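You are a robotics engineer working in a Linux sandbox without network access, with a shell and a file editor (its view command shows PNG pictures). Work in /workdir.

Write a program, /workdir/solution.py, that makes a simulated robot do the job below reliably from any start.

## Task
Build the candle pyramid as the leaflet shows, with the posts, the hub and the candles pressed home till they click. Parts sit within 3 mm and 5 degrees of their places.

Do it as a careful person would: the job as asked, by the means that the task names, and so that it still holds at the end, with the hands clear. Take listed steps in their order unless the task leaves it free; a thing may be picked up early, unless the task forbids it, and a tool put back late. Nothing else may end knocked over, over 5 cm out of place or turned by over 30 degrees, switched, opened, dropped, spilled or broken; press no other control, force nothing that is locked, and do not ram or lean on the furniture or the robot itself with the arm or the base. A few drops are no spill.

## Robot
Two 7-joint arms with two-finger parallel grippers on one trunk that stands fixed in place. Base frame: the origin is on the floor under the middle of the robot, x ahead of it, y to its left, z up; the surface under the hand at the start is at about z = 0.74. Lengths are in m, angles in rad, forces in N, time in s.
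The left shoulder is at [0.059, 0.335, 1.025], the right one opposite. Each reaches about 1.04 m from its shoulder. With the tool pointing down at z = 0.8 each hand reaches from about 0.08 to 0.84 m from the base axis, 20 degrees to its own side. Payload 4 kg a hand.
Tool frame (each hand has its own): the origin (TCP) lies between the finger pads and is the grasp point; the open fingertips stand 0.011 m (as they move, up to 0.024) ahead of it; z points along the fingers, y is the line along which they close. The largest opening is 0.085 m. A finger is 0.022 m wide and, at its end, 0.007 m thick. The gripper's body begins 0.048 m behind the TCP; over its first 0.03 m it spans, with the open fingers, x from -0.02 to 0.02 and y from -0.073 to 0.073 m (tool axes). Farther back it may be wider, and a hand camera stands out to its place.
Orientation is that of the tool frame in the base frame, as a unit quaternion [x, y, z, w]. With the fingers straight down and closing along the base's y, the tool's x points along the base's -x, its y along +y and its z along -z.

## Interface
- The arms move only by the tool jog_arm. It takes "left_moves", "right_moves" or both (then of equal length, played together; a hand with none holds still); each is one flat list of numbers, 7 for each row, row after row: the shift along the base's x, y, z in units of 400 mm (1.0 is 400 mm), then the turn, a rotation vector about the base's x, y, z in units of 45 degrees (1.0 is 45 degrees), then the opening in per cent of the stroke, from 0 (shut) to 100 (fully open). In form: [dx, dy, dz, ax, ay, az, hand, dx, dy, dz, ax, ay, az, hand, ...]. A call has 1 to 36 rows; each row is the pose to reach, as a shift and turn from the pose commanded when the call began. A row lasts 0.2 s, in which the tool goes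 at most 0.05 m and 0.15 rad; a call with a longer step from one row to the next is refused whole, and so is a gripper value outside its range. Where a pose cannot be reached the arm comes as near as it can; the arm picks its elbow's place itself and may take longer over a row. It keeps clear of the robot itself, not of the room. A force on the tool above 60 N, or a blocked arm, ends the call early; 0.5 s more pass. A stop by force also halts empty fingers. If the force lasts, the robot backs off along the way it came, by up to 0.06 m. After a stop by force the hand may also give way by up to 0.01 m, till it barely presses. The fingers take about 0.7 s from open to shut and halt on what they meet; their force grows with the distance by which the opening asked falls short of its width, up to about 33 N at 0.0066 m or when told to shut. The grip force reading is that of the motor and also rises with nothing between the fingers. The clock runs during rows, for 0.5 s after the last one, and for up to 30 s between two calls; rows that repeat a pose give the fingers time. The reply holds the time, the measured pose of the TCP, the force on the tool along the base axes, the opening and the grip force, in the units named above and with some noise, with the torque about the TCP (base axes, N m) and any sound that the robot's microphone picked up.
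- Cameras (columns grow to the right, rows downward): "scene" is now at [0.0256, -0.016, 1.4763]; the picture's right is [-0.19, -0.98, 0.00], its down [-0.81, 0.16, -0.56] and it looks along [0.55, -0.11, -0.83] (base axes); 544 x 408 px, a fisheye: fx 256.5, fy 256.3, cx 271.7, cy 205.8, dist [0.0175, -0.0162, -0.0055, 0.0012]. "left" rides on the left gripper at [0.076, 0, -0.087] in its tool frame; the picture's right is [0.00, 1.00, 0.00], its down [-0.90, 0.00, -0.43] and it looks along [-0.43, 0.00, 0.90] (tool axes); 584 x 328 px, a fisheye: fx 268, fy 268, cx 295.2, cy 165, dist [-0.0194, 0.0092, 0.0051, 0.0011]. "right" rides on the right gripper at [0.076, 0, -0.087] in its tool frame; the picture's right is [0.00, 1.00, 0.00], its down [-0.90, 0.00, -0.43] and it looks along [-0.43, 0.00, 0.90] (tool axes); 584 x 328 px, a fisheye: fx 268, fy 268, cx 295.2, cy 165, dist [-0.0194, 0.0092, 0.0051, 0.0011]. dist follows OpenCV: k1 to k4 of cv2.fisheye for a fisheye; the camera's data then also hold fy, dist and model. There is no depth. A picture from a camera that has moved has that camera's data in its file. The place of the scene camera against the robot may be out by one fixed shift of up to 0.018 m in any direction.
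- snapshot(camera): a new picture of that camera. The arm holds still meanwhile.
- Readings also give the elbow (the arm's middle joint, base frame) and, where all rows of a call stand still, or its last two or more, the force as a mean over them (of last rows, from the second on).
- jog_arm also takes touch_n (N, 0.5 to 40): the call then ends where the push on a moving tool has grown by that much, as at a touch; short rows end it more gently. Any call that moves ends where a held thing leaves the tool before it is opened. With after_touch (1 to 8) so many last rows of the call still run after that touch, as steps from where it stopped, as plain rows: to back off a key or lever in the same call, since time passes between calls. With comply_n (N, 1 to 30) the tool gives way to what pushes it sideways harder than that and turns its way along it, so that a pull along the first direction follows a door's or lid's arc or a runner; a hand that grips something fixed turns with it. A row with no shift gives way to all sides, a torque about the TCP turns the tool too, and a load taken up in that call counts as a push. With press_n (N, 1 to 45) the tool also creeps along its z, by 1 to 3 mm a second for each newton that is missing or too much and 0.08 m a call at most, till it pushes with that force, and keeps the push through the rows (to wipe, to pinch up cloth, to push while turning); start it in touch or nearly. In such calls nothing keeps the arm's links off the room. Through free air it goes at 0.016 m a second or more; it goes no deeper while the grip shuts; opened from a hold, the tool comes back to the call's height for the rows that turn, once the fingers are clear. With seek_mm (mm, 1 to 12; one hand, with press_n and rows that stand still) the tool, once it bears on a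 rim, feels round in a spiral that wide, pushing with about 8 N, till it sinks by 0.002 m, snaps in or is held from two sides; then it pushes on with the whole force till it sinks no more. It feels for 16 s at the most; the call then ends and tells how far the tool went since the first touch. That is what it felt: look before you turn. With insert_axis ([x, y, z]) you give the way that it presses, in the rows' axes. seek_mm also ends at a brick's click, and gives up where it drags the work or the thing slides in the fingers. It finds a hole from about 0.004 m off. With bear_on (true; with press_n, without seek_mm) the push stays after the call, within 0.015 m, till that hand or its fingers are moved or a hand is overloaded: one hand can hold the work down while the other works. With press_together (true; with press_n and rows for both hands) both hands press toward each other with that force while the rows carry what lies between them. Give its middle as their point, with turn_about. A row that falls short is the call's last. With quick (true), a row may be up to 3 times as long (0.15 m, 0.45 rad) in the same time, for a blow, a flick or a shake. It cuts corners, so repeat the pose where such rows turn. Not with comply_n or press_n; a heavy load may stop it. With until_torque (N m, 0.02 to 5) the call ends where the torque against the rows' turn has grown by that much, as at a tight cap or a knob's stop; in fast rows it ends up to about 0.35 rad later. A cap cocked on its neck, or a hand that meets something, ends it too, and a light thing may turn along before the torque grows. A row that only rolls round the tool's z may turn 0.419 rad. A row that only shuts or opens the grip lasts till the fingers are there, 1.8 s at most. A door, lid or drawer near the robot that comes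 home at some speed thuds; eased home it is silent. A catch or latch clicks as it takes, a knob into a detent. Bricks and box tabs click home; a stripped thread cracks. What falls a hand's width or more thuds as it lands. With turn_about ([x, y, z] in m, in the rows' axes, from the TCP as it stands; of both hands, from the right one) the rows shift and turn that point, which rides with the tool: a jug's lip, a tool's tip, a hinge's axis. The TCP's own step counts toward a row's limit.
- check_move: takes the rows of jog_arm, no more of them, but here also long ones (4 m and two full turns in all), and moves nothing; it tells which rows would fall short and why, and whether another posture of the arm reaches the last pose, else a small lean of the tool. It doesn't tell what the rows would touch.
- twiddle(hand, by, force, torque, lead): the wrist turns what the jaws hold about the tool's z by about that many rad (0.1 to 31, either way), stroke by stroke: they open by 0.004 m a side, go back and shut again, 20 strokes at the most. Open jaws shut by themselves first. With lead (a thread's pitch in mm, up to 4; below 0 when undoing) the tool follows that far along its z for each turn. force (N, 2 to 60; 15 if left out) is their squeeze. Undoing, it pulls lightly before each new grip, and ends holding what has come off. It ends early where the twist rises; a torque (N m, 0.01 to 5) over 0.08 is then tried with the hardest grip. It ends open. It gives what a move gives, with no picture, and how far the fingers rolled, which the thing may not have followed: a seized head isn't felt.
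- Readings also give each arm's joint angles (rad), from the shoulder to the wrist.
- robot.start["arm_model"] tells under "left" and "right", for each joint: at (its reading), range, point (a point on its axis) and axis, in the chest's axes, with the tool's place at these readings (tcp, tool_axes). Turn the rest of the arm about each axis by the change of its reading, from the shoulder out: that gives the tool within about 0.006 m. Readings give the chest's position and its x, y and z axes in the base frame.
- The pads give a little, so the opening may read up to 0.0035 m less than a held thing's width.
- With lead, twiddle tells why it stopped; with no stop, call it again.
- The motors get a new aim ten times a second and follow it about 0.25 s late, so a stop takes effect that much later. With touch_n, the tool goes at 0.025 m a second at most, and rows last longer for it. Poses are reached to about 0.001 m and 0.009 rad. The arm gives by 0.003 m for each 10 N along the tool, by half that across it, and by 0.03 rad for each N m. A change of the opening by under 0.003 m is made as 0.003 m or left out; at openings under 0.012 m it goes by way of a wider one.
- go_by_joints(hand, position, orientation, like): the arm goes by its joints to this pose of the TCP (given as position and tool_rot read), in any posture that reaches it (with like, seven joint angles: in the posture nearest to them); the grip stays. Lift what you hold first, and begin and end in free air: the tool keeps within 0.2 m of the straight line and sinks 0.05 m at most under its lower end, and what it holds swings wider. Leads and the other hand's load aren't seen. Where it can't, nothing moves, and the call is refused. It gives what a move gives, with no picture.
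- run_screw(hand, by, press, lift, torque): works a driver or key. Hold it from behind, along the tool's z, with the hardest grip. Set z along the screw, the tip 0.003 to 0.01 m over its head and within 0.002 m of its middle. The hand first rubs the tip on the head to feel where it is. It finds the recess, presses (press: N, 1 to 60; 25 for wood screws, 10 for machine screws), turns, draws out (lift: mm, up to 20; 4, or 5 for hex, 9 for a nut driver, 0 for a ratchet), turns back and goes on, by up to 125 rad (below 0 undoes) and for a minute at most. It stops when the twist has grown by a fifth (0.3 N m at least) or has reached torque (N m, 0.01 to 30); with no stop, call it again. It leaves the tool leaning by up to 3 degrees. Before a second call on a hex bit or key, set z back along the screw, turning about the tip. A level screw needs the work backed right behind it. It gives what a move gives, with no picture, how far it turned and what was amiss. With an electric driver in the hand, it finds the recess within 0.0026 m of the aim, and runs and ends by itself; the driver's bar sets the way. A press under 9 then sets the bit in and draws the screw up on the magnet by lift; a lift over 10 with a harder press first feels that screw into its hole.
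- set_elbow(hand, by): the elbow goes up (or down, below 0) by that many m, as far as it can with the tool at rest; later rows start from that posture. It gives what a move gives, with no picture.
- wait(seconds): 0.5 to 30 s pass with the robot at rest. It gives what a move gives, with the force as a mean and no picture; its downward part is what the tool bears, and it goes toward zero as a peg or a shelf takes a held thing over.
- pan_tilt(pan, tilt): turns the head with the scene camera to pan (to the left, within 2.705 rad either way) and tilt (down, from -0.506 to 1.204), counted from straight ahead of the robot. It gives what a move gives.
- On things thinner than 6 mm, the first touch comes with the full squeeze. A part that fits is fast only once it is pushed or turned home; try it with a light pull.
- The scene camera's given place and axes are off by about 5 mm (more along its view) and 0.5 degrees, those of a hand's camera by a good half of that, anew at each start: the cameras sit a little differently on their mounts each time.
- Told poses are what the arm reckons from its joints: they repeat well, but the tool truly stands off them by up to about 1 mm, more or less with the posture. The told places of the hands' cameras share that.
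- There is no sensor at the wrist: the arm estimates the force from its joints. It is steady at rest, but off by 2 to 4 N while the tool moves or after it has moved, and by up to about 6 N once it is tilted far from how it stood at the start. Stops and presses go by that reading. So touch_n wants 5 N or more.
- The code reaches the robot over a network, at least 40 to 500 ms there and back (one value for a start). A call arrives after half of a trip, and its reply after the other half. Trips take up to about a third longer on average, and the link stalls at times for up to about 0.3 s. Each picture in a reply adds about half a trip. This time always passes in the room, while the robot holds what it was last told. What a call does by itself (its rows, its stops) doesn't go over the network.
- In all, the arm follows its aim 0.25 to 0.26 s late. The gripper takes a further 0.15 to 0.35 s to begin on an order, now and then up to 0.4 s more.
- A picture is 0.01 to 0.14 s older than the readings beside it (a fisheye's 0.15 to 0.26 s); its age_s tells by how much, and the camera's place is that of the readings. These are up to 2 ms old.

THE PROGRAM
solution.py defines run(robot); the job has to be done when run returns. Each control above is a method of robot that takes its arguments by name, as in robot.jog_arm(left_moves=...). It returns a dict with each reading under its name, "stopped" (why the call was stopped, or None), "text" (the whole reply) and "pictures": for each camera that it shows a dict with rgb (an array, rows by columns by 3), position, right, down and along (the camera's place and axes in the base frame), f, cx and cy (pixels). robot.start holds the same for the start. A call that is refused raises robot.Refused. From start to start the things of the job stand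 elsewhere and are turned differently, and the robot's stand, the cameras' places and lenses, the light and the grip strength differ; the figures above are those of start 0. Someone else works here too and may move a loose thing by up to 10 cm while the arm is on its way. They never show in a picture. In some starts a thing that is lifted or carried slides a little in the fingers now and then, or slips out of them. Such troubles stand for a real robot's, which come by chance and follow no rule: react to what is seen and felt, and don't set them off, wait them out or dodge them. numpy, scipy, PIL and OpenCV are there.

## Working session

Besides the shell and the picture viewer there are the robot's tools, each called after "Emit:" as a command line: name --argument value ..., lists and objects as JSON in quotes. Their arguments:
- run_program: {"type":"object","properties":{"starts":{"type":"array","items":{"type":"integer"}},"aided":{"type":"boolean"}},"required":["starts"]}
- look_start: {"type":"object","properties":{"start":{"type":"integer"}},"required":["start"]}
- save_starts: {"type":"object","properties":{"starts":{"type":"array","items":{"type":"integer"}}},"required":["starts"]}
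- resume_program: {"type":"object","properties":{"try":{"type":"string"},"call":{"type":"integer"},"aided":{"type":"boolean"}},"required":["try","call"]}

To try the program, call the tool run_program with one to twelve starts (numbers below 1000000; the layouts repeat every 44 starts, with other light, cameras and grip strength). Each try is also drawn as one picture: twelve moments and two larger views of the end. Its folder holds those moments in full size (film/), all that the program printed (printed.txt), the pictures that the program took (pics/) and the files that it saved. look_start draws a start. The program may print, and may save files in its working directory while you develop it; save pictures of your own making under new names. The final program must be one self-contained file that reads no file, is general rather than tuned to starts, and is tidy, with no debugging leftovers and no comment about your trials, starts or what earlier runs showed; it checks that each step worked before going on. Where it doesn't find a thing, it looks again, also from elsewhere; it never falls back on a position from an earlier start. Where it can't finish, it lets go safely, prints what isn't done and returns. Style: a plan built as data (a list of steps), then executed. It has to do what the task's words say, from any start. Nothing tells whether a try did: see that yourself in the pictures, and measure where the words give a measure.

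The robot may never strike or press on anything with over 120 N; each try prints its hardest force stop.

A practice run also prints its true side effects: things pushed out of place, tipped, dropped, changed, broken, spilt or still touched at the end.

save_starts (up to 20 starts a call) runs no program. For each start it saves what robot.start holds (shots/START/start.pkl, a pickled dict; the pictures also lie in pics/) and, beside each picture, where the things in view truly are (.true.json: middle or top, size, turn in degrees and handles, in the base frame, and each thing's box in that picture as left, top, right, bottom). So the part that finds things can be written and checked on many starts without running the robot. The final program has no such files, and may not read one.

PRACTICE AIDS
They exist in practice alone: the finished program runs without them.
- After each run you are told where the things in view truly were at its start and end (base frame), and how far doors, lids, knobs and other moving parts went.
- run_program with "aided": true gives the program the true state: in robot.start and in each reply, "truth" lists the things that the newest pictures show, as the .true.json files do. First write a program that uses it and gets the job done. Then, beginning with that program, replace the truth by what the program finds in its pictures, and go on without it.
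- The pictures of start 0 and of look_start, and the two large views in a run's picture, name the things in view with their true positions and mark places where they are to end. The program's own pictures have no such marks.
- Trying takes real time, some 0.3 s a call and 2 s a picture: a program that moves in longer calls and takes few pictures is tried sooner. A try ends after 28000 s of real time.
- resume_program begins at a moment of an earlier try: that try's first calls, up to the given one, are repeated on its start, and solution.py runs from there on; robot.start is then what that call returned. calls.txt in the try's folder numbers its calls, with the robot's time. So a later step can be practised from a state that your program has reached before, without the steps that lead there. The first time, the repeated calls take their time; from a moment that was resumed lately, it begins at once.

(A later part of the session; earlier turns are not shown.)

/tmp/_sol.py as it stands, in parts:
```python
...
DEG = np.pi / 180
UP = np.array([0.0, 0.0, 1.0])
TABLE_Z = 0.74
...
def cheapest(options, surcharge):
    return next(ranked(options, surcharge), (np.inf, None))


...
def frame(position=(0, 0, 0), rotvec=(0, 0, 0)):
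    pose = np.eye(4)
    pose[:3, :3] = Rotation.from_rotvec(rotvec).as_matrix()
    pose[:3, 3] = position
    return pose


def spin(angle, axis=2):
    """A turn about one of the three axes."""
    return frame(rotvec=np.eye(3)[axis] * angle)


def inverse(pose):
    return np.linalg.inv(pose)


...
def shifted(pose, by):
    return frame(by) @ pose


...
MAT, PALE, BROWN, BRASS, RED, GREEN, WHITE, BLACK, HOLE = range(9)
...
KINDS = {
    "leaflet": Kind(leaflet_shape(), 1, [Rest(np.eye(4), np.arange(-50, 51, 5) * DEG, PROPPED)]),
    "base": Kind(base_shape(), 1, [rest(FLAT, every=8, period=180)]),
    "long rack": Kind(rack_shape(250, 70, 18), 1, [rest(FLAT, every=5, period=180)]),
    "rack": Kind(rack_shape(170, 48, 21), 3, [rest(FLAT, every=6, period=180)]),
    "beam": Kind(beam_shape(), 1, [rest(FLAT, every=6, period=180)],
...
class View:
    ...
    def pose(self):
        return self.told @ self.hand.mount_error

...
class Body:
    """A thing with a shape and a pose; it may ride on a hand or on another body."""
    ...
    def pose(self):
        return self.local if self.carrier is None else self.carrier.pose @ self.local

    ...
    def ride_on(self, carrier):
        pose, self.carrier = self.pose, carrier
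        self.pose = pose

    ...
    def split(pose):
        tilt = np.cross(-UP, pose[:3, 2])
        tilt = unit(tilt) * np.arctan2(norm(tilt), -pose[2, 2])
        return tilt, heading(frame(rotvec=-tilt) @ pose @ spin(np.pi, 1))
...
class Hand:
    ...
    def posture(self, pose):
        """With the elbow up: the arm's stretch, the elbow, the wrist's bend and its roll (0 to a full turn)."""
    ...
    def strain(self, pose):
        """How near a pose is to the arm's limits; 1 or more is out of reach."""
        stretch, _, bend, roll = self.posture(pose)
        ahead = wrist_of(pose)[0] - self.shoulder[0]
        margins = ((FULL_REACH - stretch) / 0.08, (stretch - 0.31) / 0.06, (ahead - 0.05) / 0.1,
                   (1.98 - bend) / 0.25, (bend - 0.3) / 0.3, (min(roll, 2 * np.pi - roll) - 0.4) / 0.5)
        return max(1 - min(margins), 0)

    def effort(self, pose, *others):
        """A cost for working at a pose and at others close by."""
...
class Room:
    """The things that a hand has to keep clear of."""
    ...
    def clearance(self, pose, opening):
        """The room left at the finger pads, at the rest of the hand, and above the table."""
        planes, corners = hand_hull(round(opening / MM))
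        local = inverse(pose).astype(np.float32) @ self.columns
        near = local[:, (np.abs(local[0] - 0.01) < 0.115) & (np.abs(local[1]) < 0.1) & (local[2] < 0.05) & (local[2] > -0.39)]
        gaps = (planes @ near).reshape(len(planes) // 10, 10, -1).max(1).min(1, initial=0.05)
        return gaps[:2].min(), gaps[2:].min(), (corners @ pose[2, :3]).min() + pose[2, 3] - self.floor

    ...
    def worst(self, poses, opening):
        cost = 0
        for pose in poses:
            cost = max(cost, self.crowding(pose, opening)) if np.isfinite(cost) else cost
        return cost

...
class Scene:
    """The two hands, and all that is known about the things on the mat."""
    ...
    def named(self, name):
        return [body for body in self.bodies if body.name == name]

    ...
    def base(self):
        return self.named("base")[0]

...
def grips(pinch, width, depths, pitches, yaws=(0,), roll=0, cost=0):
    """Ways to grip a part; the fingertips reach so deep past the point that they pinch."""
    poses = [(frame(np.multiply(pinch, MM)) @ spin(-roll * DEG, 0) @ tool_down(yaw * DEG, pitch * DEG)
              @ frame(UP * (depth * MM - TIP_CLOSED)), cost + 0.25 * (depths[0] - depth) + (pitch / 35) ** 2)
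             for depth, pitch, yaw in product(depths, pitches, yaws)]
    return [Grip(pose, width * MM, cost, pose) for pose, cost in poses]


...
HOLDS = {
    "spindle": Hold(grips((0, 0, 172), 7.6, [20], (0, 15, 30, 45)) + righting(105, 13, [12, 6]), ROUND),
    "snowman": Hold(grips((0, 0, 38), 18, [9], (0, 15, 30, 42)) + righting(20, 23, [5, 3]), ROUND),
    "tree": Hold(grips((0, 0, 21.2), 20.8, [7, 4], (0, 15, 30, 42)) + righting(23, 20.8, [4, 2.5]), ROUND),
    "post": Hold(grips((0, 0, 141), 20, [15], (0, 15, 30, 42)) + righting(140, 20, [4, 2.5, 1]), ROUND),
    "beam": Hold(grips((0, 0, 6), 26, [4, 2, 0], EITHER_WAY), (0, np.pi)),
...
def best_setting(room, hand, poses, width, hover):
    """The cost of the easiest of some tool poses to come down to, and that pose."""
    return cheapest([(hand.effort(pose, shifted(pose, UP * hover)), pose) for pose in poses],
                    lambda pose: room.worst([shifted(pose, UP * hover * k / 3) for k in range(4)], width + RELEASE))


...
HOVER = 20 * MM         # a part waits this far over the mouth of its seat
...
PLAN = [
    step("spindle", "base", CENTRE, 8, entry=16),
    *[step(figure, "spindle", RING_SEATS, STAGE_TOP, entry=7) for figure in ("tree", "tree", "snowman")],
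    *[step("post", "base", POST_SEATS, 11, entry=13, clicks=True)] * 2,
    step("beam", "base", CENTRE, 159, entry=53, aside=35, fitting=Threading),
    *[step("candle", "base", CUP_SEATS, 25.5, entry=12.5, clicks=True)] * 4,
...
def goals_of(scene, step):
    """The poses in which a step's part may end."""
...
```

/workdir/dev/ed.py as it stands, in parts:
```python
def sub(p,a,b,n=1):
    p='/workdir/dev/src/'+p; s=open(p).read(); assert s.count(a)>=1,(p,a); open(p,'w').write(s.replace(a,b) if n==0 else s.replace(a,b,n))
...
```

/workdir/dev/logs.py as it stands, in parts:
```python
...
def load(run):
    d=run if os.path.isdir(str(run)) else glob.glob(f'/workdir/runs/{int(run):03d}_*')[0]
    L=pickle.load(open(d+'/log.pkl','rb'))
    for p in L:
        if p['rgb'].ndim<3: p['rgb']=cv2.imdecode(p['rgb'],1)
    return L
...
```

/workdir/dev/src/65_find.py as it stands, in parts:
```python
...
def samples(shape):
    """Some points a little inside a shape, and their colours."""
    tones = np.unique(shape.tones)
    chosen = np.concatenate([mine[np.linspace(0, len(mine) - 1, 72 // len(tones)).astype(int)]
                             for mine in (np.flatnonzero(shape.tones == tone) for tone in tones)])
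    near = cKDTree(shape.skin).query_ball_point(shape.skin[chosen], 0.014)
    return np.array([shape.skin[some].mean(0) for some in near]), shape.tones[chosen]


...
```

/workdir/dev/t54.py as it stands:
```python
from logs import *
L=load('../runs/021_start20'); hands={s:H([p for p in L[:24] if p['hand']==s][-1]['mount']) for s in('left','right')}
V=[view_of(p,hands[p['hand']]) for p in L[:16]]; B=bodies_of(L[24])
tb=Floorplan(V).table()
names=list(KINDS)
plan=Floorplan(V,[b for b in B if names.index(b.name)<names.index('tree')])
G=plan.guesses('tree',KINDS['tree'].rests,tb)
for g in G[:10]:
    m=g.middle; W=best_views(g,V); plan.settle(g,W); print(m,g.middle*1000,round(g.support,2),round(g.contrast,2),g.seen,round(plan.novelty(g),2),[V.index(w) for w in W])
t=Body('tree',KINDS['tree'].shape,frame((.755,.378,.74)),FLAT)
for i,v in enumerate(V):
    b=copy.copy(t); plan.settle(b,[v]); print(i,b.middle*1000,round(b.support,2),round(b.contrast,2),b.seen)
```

View /workdir/v/a.png

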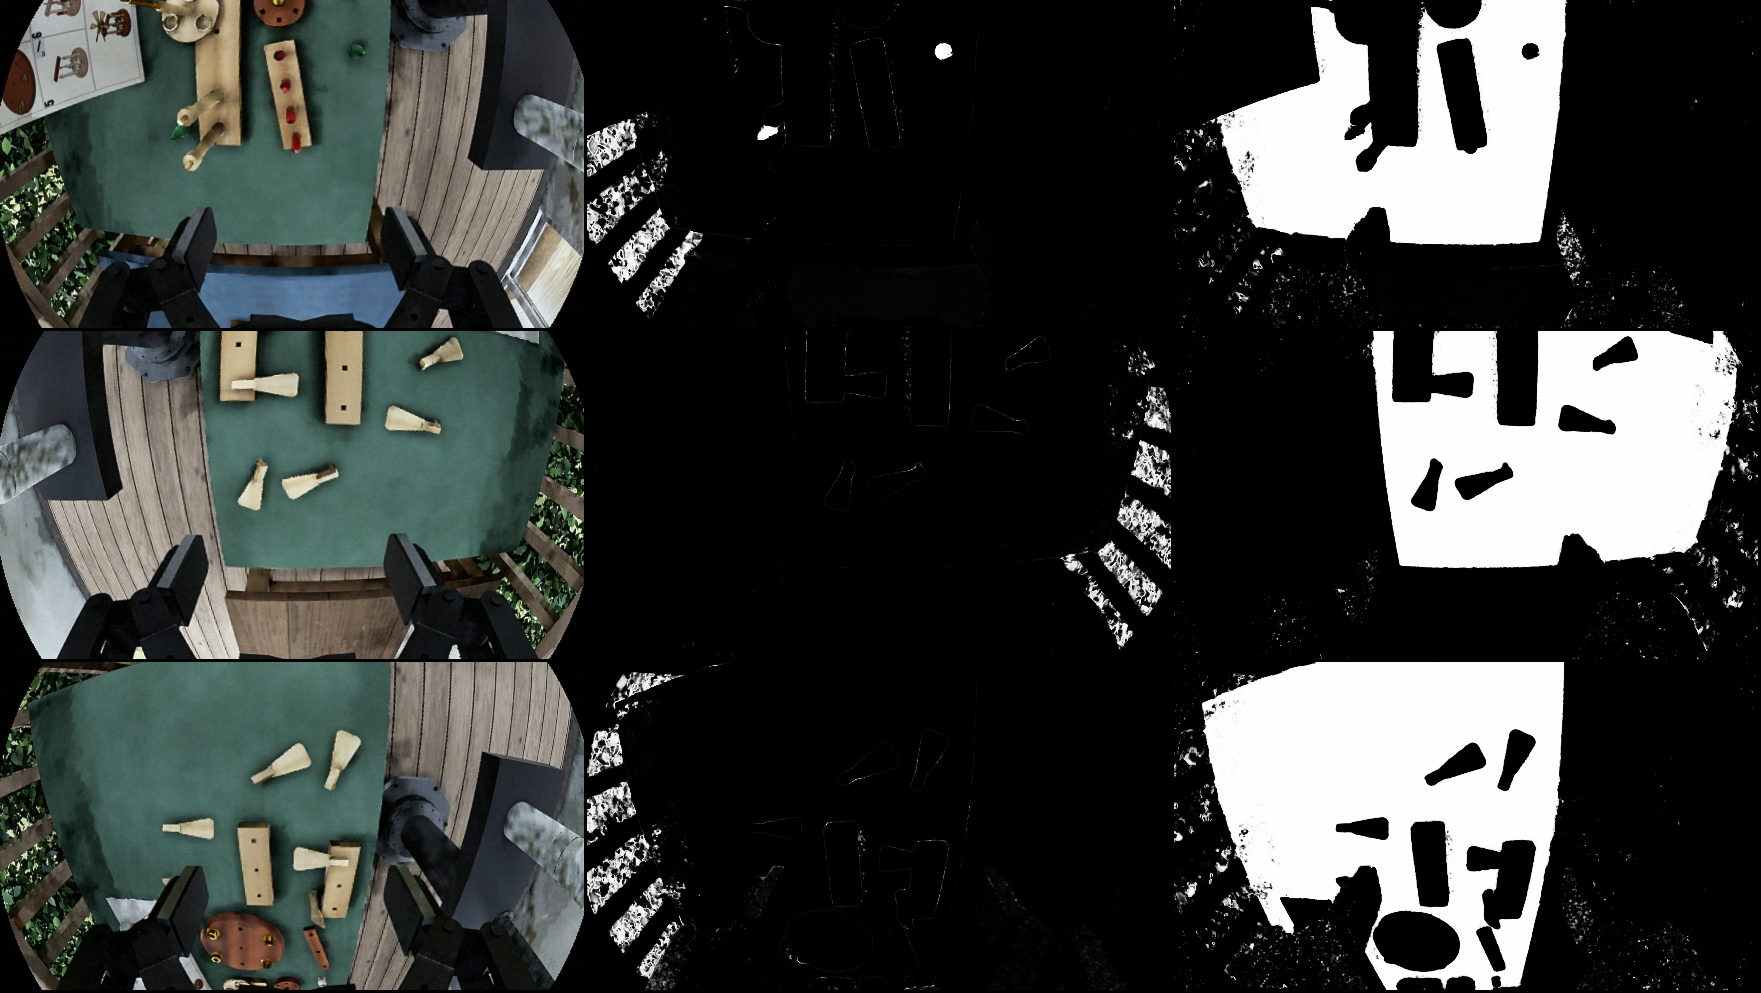

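```bash
cd /workdir/dev; cp -r src src_021; cat ed.py; python3 - <<'E'
from lib import *
for n,k in KINDS.items():
    t=k.shape.tones; print(n,{int(c):round(float((t==c).mean()),2) for c in np.unique(t)},k.shape.radius)
import glob,json
out={}
for d in sorted(glob.glob('/workdir/shots/*'),key=lambda s:int(s.split('/')[-1])):
    for f in glob.glob(d+'/pics/*scene*.true.json'):
        T=json.load(open(f)); T=T if isinstance(T,list) else T.get('things',T)
        b=[t for t in T if 'base' in t['name']]
        if b: print(d.split('/')[-1],b[0].get('centre',b[0].get('middle')),b[0].get('yaw'),end=' | ')
E
```

```text
def sub(p,a,b,n=1):
    p='/workdir/dev/src/'+p; s=open(p).read(); assert s.count(a)>=1,(p,a); open(p,'w').write(s.replace(a,b) if n==0 else s.replace(a,b,n))
def cut(p,a,b,new):
    p='/workdir/dev/src/'+p; s=open(p).read(); i=s.index(a); j=s.index(b,i) if b else len(s); open(p,'w').write(s[:i]+new+s[j:])
leaflet {6: 1.0} 0.2928356810455641
base {2: 0.89, 3: 0.11} 0.14265890263141662
long rack {1: 1.0} 0.1301191761424887
rack {1: 1.0} 0.08894520785292484
beam {2: 1.0} 0.08619744775803981
hub {2: 0.91, 3: 0.09} 0.05607715340815003
spindle {1: 0.87, 3: 0.13} 0.12109512789538646
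post {1: 1.0} 0.08370334521391604
candle {4: 1.0} 0.03826512772747531
snowman {1: 0.2, 6: 0.67, 7: 0.14} 0.035340508833191675
tree {1: 0.3, 5: 0.7} 0.034641593496835564
vane {1: 1.0} 0.05226636459821615
0 [0.598, -0.113, 0.759] -82.0 | 1 [0.565, 0.023, 0.759] 85.0 | 2 [0.61, -0.04, 0.759] -90.0 | 3 [0.597, -0.1, 0.759] -96.0 | 4 [0.533, 0.008, 0.759] -97.0 | 5 [0.628, -0.135, 0.759] -96.0 | 6 [0.598, 0.063, 0.759] -84.0 | 7 [0.517, -0.131, 0.759] -92.0 | 8 [0.616, -0.092, 0.759] -85.0 | 9 [0.652, 0.023, 0.759] -97.0 | 10 [0.56, -0.04, 0.759] -90.0 | 11 [0.645, 0.012, 0.759] -89.0 | 12 [0.64, 0.015, 0.759] -1.0 | 13 [0.487, 0.02, 0.759] -86.0 | 14 [0.673, -0.099, 0.759] 2.0 | 15 [0.7, 0.02, 0.759] -5.0 | 16 [0.51, 0.01, 0.759] -90.0 | 17 [0.656, 0.022, 0.759] -91.0 | 18 [0.654, -0.143, 0.759] -90.0 | 19 [0.542, -0.146, 0.759] 164.0 | 22 [0.569, 0.02, 0.759] -94.0 | 23 [0.49, 0.013, 0.759] -91.0 | 24 [0.578, -0.099, 0.759] -26.0 | 25 [0.698, -0.037, 0.759] 175.0 | 26 [0.52, -0.087, 0.759] -7.0 | 27 [0.734, -0.007, 0.759] -103.0 | 28 [0.596, -0.134, 0.759] -88.0 | 29 [0.569, 0.018, 0.759] -85.0 | 30 [0.6, -0.17, 0.759] -6.0 | 31 [0.54, -0.094, 0.759] -90.0 | 32 [0.677, -0.159, 0.759] -100.0 | 33 [0.586, -0.001, 0.759] -98.0 | 
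```

```bash
cd /workdir/dev; grep -E "PLAN|DETOUR|TROUBLE" ../runs/021_start21/notes.txt | cut -c1-210 | head -30; sed -n 1,160p src/20_shapes.py
```

```text
[316|291|81] PLAN spindle 4.45 left [799.   84.5 917.7][-162.2   45.2 -179.7] [ 727.4 -137.5  923.5][ 170.5   44.8 -180. ] 29.60
[367|326|85] PLAN spindle 4.45 left [798.6  85.3 918.9][-165.1   44.9 -179.7] [ 727.4 -137.5  923.5][ 170.5   44.8 -180. ] 29.60
[479|430|91] PLAN tree 3.21 right [ 492.2 -240.8  776.3][-105.1   30.1  179.9] [ 691.5 -129.4  809.6][ 156.1   29.9 -179.7] 42.80
[508|451|93] PLAN tree 3.21 right [ 492.4 -224.3  776.2][104.5  29.9 179.9] [ 691.5 -129.4  809.6][ 156.1   29.9 -179.7] 42.80
[560|494|96] PLAN tree 3.79 right [506.3 202.4 776. ][-75.   30.1 179.9] [ 736.8 -175.3  811.5][ -97.5   29.7 -176.5] 42.80
[579|510|99] PLAN tree 3.79 right [506.8 203.1 775.9][ -74.9   29.9 -180. ] [ 736.8 -175.3  811.5][ -97.5   29.7 -176.5] 42.80
[636|558|102] PLAN snowman 7.80 left [547.7 290.7 788.6][-135.2   41.9  179.9] [ 746.  -107.3  825.4][ 94.6  39.4 177.4] 40.00
[680|603|116] PLAN snowman 3.90 left [547.7 290.7 788.6][-135.2   41.9  179.9] [ 728.3 -101.7  824.9][109.7  40.1 176.6] 40.00
[708|624|118] PLAN snowman 3.90 left [547.7 291.1 789.1][-135.   42. -180.] [ 728.3 -101.7  824.9][109.7  40.1 176.6] 40.00
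[770|680|120] PLAN post 3.97 left [760.3 240.7 892.6][ 120.2   42.  -179.6] [720.8 -64.2 898.9][ 110.6   42.  -179.8] 42.00
[795|700|124] PLAN post 3.97 left [760.2 241.2 892.8][119.9  42.1 179.9] [720.8 -64.2 898.9][ 110.6   42.  -179.8] 42.00
[853|754|128] PLAN post 6.45 right [771.1 180.6 892.9][-164.6   42.3 -179.6] [ 733.6 -210.4  899. ][-114.8   41.9  179.8] 42.00
[887|782|135] PLAN post 6.47 right [771.5 180.2 893.3][-164.8   42.1  179.9] [ 733.6 -210.4  899. ][-114.8   41.9  179.8] 42.00
[960|847|139] PLAN beam
[960|847|139] DETOUR 1.80 right 26.00 [ 557.6 -190.8  740.9][81.4  0.1  0.2] [600.  80. 740.][ 0.  0. -0.]
[976|862|143] PLAN beam
[976|862|143] DETOUR 1.81 right 26.00 [ 557.7 -190.7  740. ][81.4  0.   0.1] [600.  80. 740.][-0.  0.  0.]
[1034|912|147] PLAN beam
[1034|912|147] DETOUR 1.29 left 26.00 [599.5  80.3 740. ][179.7  -0.    0.1] [600.  80. 740.][150.   0.   0.]
[1078|951|151] PLAN beam
[1078|951|151] DETOUR 1.22 left 26.00 [600.4  79.8 739.7][150.4  -0.1   0.3] [600.  80. 740.][150.   0.   0.]
[1124|991|155] PLAN beam
[1124|991|155] DETOUR 1.22 left 26.00 [600.9  79.6 739.9][149.8   0.    0.3] [600.  80. 740.][150.   0.   0.]
[1169|1030|158] PLAN beam
[1169|1030|159] DETOUR 1.22 left 26.00 [600.7  79.8 739.9][150.   -0.1   0.3] [600.  80. 740.][150.   0.   0.]
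[1214|1069|162] PLAN beam
[1214|1069|162] DETOUR 1.22 left 26.00 [600.3  80.3 740. ][150.2   0.    0.4] [600.  80. 740.][150.   0.   0.]
[1260|1108|166] PLAN beam
[1260|1108|166] DETOUR 1.22 left 26.00 [600.6  79.6 740. ][149.9  -0.    0.2] [600.  80. 740.][150.   0.   0.]
[1305|1147|169] PLAN beam
# ---------------------------------------------------------------- shapes

MAT, PALE, BROWN, BRASS, RED, GREEN, WHITE, BLACK, HOLE = range(9)


def circle(radius, at=(0, 0), step=2.0):
    count = int(np.clip(2 * np.pi * radius / step, 16, 160))
    return polar(radius, np.arange(count) * 2 * np.pi / count) + at


def rectangle(x0, x1, y0, y1):
    return np.array([(x0, y0), (x1, y0), (x1, y1), (x0, y1)], float)


def between(a, b, step):
    """Points spread evenly over a line, without its ends."""
    count = max(1, int(round(norm(b - a) / step)))
    return a + (b - a) * ((np.arange(count) + 0.5) / count)[:, None]


def level(points, z):
    return np.column_stack([points, np.broadcast_to(z, len(points))])


class Shape:
    """A rigid thing, drawn in millimetres from turned profiles and prisms."""

    def __init__(self, step=2.0):
        self.step = step
        self.edges = np.zeros((0, 17))   # point, tangent, two face normals, way out, colour, is a hole
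        self.flanks = np.zeros((0, 7))   # axis x, y; radius, z; normal r, z; colour
        self.cones = np.zeros((0, 6))    # axis x, y; z0, z1; r0, r1
        self.blocks = []                 # planes of convex blocks
        self.corners = np.zeros((0, 3))  # their corners
        self.skin = np.zeros((0, 3))     # points all over its surface
        self.tones = np.zeros(0, int)    # their colours
        self.middle, self.radius = np.zeros(3), 0.0

    def _edge(self, points, tangent, one, other, colour, out=None):
        way = unit(one + other) if out is None else out
        columns = (points * MM, tangent, one, other, way, [colour, out is not None])
        rows = np.hstack([np.broadcast_to(c, (len(points), np.shape(c)[-1])) for c in columns])
        self.edges = np.vstack([self.edges, rows])

    def _cover(self, points, colour):
        skin, tones = np.vstack([self.skin, points * MM]), np.append(self.tones, [colour] * len(points))
        keep = np.unique(np.rint(skin / (4 * MM)), axis=0, return_index=True)[1]
        self.skin, self.tones = skin[keep], tones[keep]
        self.middle, self.radius = (skin.min(0) + skin.max(0)) / 2, norm(np.ptp(skin, axis=0)) / 2

    def turned(self, profile, colour, at=(0, 0), under=True):
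        """A solid of revolution; profile holds (radius, z) from the foot upward."""
        outline = np.array([(0, profile[0][1])] + list(profile) + [(0, profile[-1][1])], float)
        ways = unit(np.diff(outline, axis=0))
        normals = ways[:, ::-1] * (1, -1)
        for i, (radius, z) in enumerate(outline[1:-1]):
            bend = ways[i, 0] * ways[i + 1, 1] - ways[i, 1] * ways[i + 1, 0]
            if bend > 0.05 and radius > 1 and (under or i):
                ring = circle(radius, step=self.step)
                out = level(unit(ring), 0)
                one, other = (out * n[0] + UP * n[1] for n in normals[i:i + 2])
                self._edge(level(ring + at, z), np.cross(UP, out), one, other, colour)
        for a, b, normal in zip(outline[:-1], outline[1:], normals):
            if b[1] > a[1]:
                self.cones = np.vstack([self.cones, np.array([*at, a[1], b[1], a[0], b[0]]) * MM])
                rows = [[*np.multiply([*at, *p], MM), *normal, colour] for p in between(a, b, self.step)]
                self.flanks = np.vstack([self.flanks, rows])
            for radius, z in np.vstack([a, between(a, b, 6)]):
                self._cover(level(circle(radius, at, 6), z), colour)
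        return self

    def ball(self, radius, z, colour, span=70):
        angles = np.linspace(-span, span, 11) * DEG
        return self.turned(polar(radius, angles) + (0, z), colour)

    def prism(self, outline, z0, z1, colour, pose=np.eye(4), foot=None):
        """A convex outline (anticlockwise) raised from z0 to z1; foot is another outline at z0."""
        low = carry(pose, level(outline if foot is None else foot, z0))
        high = carry(pose, level(outline, z1))
        axis = pose[:3, 2]
        sides = unit(np.cross(np.roll(low, -1, 0) - low, high - low))
        for i, side in enumerate(sides):
            j = (i + 1) % len(low)
            for a, b, other in ((low[i], low[j], -axis), (high[i], high[j], axis), (low[j], high[j], sides[j])):
                self._edge(between(a, b, self.step), unit(b - a), side, other, colour)
            spacing = 2.5 * self.step
            pairs = zip(between(low[i], low[j], spacing), between(high[i], high[j], spacing))
            self._cover(np.vstack([np.vstack([a, between(a, b, spacing), b, between(b, high.mean(0), spacing)])
                                   for a, b in pairs] + [low[i], high[i]]), colour)
        normals = np.vstack([sides, -axis, axis])
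        through = np.vstack([low, low[0], high[0]]) * MM
        self.blocks.append(level(normals, (normals * through).sum(1)))
        self.corners = np.vstack([self.corners, low * MM, high * MM])
        return self

    def hole(self, outline, z, colour=HOLE):
        """The mouth of a hole in a level face."""
        for a, b in zip(outline, np.roll(outline, -1, 0)):
            way = np.append(unit(b - a), 0)
            self._edge(level(between(a, b, 1.5), z), way, UP, UP, colour, np.cross(way, UP))
        return self

    def outline(self, eye):
        """The edges that face the eye: point, tangent, way out, colour, and whether it is a boundary."""
        e = self.edges
        sight = unit(eye - e[:, :3])
        one, other = (sight * e[:, 6:9]).sum(1), (sight * e[:, 9:12]).sum(1)
        front, back = np.maximum(one, other), np.minimum(one, other)
        is_hole = e[:, 16] > 0
        sharp = (e[:, 6:9] * e[:, 9:12]).sum(1) < 0.5
        keep = np.where(is_hole, front > 0.25, (front > 0) & ((back <= 0) | (sharp & (back > 0.2))))
        lift = np.where(is_hole[:, None], e[:, 6:9], e[:, 12:15])
        parts = [np.column_stack([e[:, :6], e[:, 12:16], is_hole | (back <= 0), lift])[keep]]
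        f = self.flanks
        flat = eye[:2] - f[:, :2]
        cosine = (f[:, 2] - f[:, 5] / f[:, 4] * (eye[2] - f[:, 3])) / (norm(flat) + 1e-9)
        keep = np.abs(cosine) < 0.95
        f, flat, cosine = f[keep], flat[keep], cosine[keep]
        for side in (1, -1):
            out = level(polar(1.0, np.arctan2(flat[:, 1], flat[:, 0]) + side * np.arccos(cosine)), 0)
            point = level(f[:, :2], f[:, 3]) + out * f[:, 2:3]
            normal = out * f[:, 4:5] + UP * f[:, 5:6]
            tangent = UP * f[:, 4:5] - out * f[:, 5:6]
            parts.append(np.column_stack([point, tangent, normal, f[:, 6], np.ones(len(f)), normal]))
        return np.vstack(parts)

    def may_hide(self, points, eye):
        """Which lines from the eye to the points come near this shape (both in its own frame)."""
        rays, middle = points - eye, self.middle - eye
        t = np.clip(rays @ middle / (rays * rays).sum(-1), 0, 1)
        return norm(rays * t[..., None] - middle) < self.radius + 2 * MM

    def hides(self, points, eye):
        """Which of the points this shape hides from the eye."""
        hidden = np.zeros(len(points), bool)
        ray = eye - points
        for planes in self.blocks:
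            height = points @ planes[:, :3].T - planes[:, 3]
            rate = ray @ planes[:, :3].T
            t = -height / np.where(np.abs(rate) < 1e-9, 1e-9, rate)
            enter = np.where(rate < 0, t, 0).max(1).clip(0)
            hidden |= enter < np.where(rate >= 0, t, 1).min(1).clip(None, 1)
        if len(self.cones):
            x, y, z0, z1, r0, r1 = self.cones.T
            rise = np.where(np.abs(ray[:, 2:]) < 1e-9, 1e-9, ray[:, 2:])
            ta, tb = (z0 - points[:, 2:]) / rise, (z1 - points[:, 2:]) / rise
            first, last = np.minimum(ta, tb).clip(0), np.maximum(ta, tb).clip(None, 1)
            slope = (r1 - r0) / (z1 - z0)
            px, py, pr = points[:, :1] - x, points[:, 1:2] - y, r0 + slope * (points[:, 2:] - z0)
            a = ray[:, :1] ** 2 + ray[:, 1:2] ** 2 - (slope * rise) ** 2
            b = px * ray[:, :1] + py * ray[:, 1:2] - pr * slope * rise
            c = px ** 2 + py ** 2 - pr ** 2
            nearest = np.clip(-b / np.maximum(a, 1e-12), first, last)
            inside = np.min([(a * t + 2 * b) * t + c for t in (first, last, nearest)], 0) < 0
            hidden |= (inside & (first < last)).any(1)
        return hidden
```

```bash
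cd /workdir/dev; python3 - <<'E'
from ed import *
sub('65_find.py','''    tones = np.unique(shape.tones)
    chosen = np.concatenate([mine[np.linspace(0, len(mine) - 1, 72 // len(tones)).astype(int)]
                             for mine in (np.flatnonzero(shape.tones == tone) for tone in tones)])
''','''    tones = [tone for tone in np.unique(shape.tones) if tone != PALE or np.mean(shape.tones == PALE) > 0.5]
    chosen = np.concatenate([mine[np.linspace(0, len(mine) - 1, 72 // len(tones)).astype(int)]
                             for mine in (np.flatnonzero(shape.tones == tone) for tone in tones)])
''')
sub('65_find.py','"""Some points a little inside a shape, and their colours."""','"""Some points a little inside a shape, and their colours; a little bare wood on it tells nothing."""')
E
OMP_NUM_THREADS=1 python3 t54.py | head -5
cat > seats.py <<'E'
# cost of the seats alone, for base poses
from lib import *
class R0:
    start=pickle.load(open('/workdir/shots/0/start.pkl','rb'))
def sweep(x,y,yaw,only=None):
    s=Scene(R0); s.floor=TABLE_Z; base=Body('base',KINDS['base'].shape,frame((x,y,TABLE_Z))@spin(yaw*DEG)); s.bodies=[base]; out=[]
    for st in PLAN:
        host=s.named(st.host)[0]; hold=HOLDS[st.part]; room=Room(s.bodies,TABLE_Z); hov=st.entry+HOVER; best=(np.inf,)
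        p0=host.pose
        for a in ((0,) if st.host=='base' or len(st.seats)==1 else np.arange(0,360,30)):
            host.pose=p0@spin(a*DEG); goals=goals_of(s,st); room=Room(s.bodies,TABLE_Z)
            if only and st.part not in only: best=(0,'-',0,goals[0],host.pose); break
            c,o=cheapest([(g.cost,(h,g)) for h in s.hands for g in hold.grips],lambda o:best_setting(room,o[0],[q@o[1].end for q in goals],o[1].width,hov)[0])
            if c<best[0]:
                P=best_setting(room,o[0],[q@o[1].end for q in goals],o[1].width,hov)[1]
                best=(c,o[0].side[0],np.degrees(np.arcsin(np.clip(o[1].pose[2,0],-1,1))),P@inverse(o[1].end),host.pose)
            if best[0]<3: break
        if len(best)==1: host.pose=p0; best=(np.inf,'-',0,goals_of(s,st)[0],p0)
        host.pose=best[4]; b=Body(st.part,KINDS[st.part].shape,best[3]); b.ride_on(host); s.bodies.append(b)
        if not only or st.part in only: out.append(f"{st.part[:2]}{best[0]:.1f}{best[1]}{best[2]:.0f}")
    print(x,y,yaw,' '.join(out),flush=True)
if __name__=='__main__':
    for b in [(.734,-.007,-103),(.729,-.137,-96),(.698,-.037,175),(.7,.02,-5),(.677,-.159,-100),(.686,-.015,84),(.74,0,90),(.76,0,90),(.75,0,0),(.75,-.1,60),(.75,0,45)]: sweep(*b,only=sys.argv[1:])
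E
OMP_NUM_THREADS=1 python3 seats.py
```

```text
[0.47 0.25 0.77] [470.3  253.98 770.22] 0.59 0.42 484 0.99 [5, 3, 7, 0, 4]
[0.75 0.38 0.77] [755.24 377.16 770.32] 0.64 0.41 340 0.64 [4, 3, 6, 1, 0]
0 [755.99 379.78 770.2 ] 0.9 0.09 20
1 [754.93 377.26 770.2 ] 0.87 0.04 19
2 [755.  378.  770.2] 0 0.0 0
0.734 -0.007 -103 sp2.2l-30 tr2.6l-30 tr2.7r-30 sn2.4l-30 po1.9r-30 po2.0l-30 be3.8r36 ca1.2r-15 ca1.7l-15 ca11.8r-68 cainf-0 hu2.3l-36 va2.1r24 va2.5l24 va2.6r36 va2.6l24 va2.5l24 va2.6l24
0.729 -0.137 -96 sp1.9r-30 tr2.5r-30 tr2.7r-30 sn2.5r-30 po1.3r-15 po2.5r-30 be4.0r-36 ca1.3r-15 ca1.4r-15 ca8.8r8 cainf-0 hu1.8r-24 va1.8r24 va1.9r24 va2.6l36 va2.8l36 va2.6l36 va2.8l36
0.698 -0.037 175 sp1.9r-30 tr2.3r-30 tr2.5r-30 sn2.7l-30 po1.2r-15 po4.3r-30 be2.0r24 ca1.1r-15 ca1.3l-15 ca1.9r-30 ca2.4l-30 hu2.2r-24 va1.8r24 va1.9r24 va2.2l24 va2.3l24 va2.2l24 va2.3l24
0.7 0.02 -5 sp1.9l-30 tr2.3l-30 tr2.5l-30 sn2.3l-30 po1.2l-15 po4.6l-30 be2.0l24 ca1.1l-15 ca1.2r-15 ca1.9r-30 ca2.1l-30 hu2.2l-24 va1.8l24 va1.9r24 va2.5r24 va2.9l36 va2.7l36 va2.9l36
0.677 -0.159 -100 sp1.2r-15 tr2.4r-30 tr2.6l-30 sn2.4l-30 po0.8r-0 po1.8r-15 be2.1r24 ca1.2r-15 ca1.2r-15 ca4.3r-0 ca7.2r8 hu1.4r-12 va1.3r12 va1.4r12 va2.3r-24 va2.4r-24 va2.3r-24 va2.4r-24
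0.686 -0.015 84 sp1.9r-30 tr2.3r-30 tr2.5l-30 sn2.6l-30 po1.3r-15 po1.7l-15 be2.9r36 ca1.2r-15 ca1.2r-15 ca8.4r8 ca14.0l-68 hu1.9r-24 va1.8r24 va1.9l24 va1.9l24 va2.0l24 va1.9l24 va2.0l24
0.74 0 90 sp2.4l-30 tr2.6l-30 tr2.7l-30 sn2.6l-30 po1.9l-30 po1.9r-30 beinf-0 ca1.5l-15 ca1.5r-15 ca15.5r-68 ca15.5l-68 hu2.4l-36 va2.3l24 va2.8l36 va2.8r36 va2.6l36 va2.8l36 va2.6l36
0.76 0 90 sp2.8r-30 tr2.6r-30 tr2.8r-30 sn2.7l-30 po2.2l-30 po2.2r-30 beinf-0 ca1.7r-15 ca1.7l-15 cainf-0 cainf-0 hu2.7r-36 va2.6l36 va2.6r36 va2.8l36 va2.8l36 va2.6l36 va2.8l36
0.75 0 0 sp2.6r-30 tr2.6r-30 tr2.8r-30 sn2.7l-30 po1.9l-30 po7.1l-30 be2.7l36 ca1.6l-15 ca1.6r-15 ca2.8l-30 ca2.8r-30 hu2.6r-36 va2.6l36 va2.6r36 va2.7l24 va2.8l36 va2.6l36 va2.8l36
0.75 -0.1 60 sp1.9r-30 tr2.4r-30 tr2.5r-30 sn2.8l-30 po1.4r-15 po3.1l-42 be2.7r36 ca1.2r-15 ca1.9r-30 ca7.0r-42 cainf-0 hu2.3r-36 va1.8r24 va2.1r24 va2.6l36 va2.8l36 va2.6l36 va2.8l36
0.75 0 45 sp2.6r-30 tr2.6r-30 tr2.8r-30 sn2.7l-30 po1.9r-30 po3.3l-42 be2.7r36 ca1.5l-15 ca1.9l-30 ca4.3r-42 ca9.3r-42 hu2.6r-36 va2.6l36 va2.6r36 va2.7l24 va2.8l36 va2.6l36 va2.8l36
```

```bash
cd /workdir/dev; cat > t56.py <<'E'
from seats import *
def test(x,y,yaw):
    s=Scene(R0); base=Body('base',KINDS['base'].shape,frame((x,y,TABLE_Z))@spin(yaw*DEG)); s.bodies=[base]
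    for st in PLAN[:7]:
        b=Body(st.part,KINDS[st.part].shape,goals_of(s,st)[0]); b.ride_on(s.named(st.host)[0]); s.bodies.append(b)
    st=PLAN[7]; seats=sorted([base.pose@q for q in st.seats],key=lambda p:p[0,3]); out=[]
    for i,seat in enumerate(seats):
        if i<2: continue
        room=Room(s.bodies+[Body('candle',KINDS['candle'].shape,q) for q in seats[:2] if NEAR],TABLE_Z); opts=[]
        for h in s.hands:
          for z,d in ((52,2),(58,0),(52,8)):
            for g,p in zip(grips((0,0,z),13.8,[d],P),P):
              for a in range(0,360,4):
                pose=seat@spin(a*DEG)@g.pose
                if h.strain(pose)<1: opts.append((h.effort(pose,shifted(pose,UP*.0325)),(h,pose,z,d,p)))
        c,o=cheapest(opts,lambda o:room.worst([shifted(o[1],UP*.0325*k/3) for k in range(4)],0.0218))
        out.append('inf' if o is None else f"{c:.1f}{o[0].side[0]} z{o[2]} d{o[3]} p{o[4]} dir{np.degrees(np.arctan2(-o[1][1,2],o[1][0,2])):.0f} str{o[0].posture(o[1])[0]:.3f} cl{np.array(room.clearance(o[1],.0218))*1000}")
    print(x,y,yaw,*out,sep=' | ',flush=True)
P=(0,4,8,-4,-8,-12,12,45,-45,52,-52,60,-60,68,-68,74,-74); NEAR=1
for b in [(.734,-.007,-103),(.729,-.137,-96),(.677,-.159,-100),(.686,-.015,84),(.66,0,90),(.74,0,90),(.76,0,90),(.75,-.1,60),(.75,-.1,120),(.75,0,45)]: test(*b)
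E
OMP_NUM_THREADS=1 python3 t56.py
```

```text
0.734 | -0.007 | -103 | 2.9r z58 d0 p74 dir-75 str0.654 cl[27.78 10.54 16.04] | inf
0.729 | -0.137 | -96 | 4.7r z58 d0 p-12 dir2 str0.687 cl[29.22  4.07 81.39] | inf
0.677 | -0.159 | -100 | 2.2r z58 d0 p-8 dir2 str0.650 cl[27.45  9.02 82.14] | 3.4r z58 d0 p-12 dir2 str0.666 cl[28.54  5.32 81.39]
0.686 | -0.015 | 84 | 2.8r z58 d0 p74 dir-82 str0.651 cl[27.9  10.54 16.04] | 5.7l z58 d0 p68 dir90 str0.699 cl[26.09  6.14 29.74]
0.66 | 0 | 90 | 3.0r z58 d0 p74 dir-88 str0.663 cl[27.9  10.54 16.04] | 3.0l z58 d0 p74 dir88 str0.663 cl[27.9  10.54 16.04]
0.74 | 0 | 90 | 7.2r z58 d0 p68 dir-84 str0.716 cl[26.09  6.14 29.74] | 7.2l z58 d0 p68 dir84 str0.716 cl[26.09  6.14 29.74]
0.76 | 0 | 90 | inf | inf
0.75 | -0.1 | 60 | 1.8r z52 d2 p74 dir-70 str0.639 cl[25.31 18.79  9.49] | 6.9r z58 d0 p52 dir-78 str0.714 cl[11.43  4.48 68.73]
0.75 | -0.1 | 120 | 1.7l z52 d2 p74 dir74 str0.648 cl[25.28 20.77  9.49] | inf
0.75 | 0 | 45 | 1.4r z52 d2 p68 dir-75 str0.630 cl[23.13 30.71 22.99] | 3.3r z58 d0 p60 dir-67 str0.658 cl[13.64  6.6  48.9 ]
```

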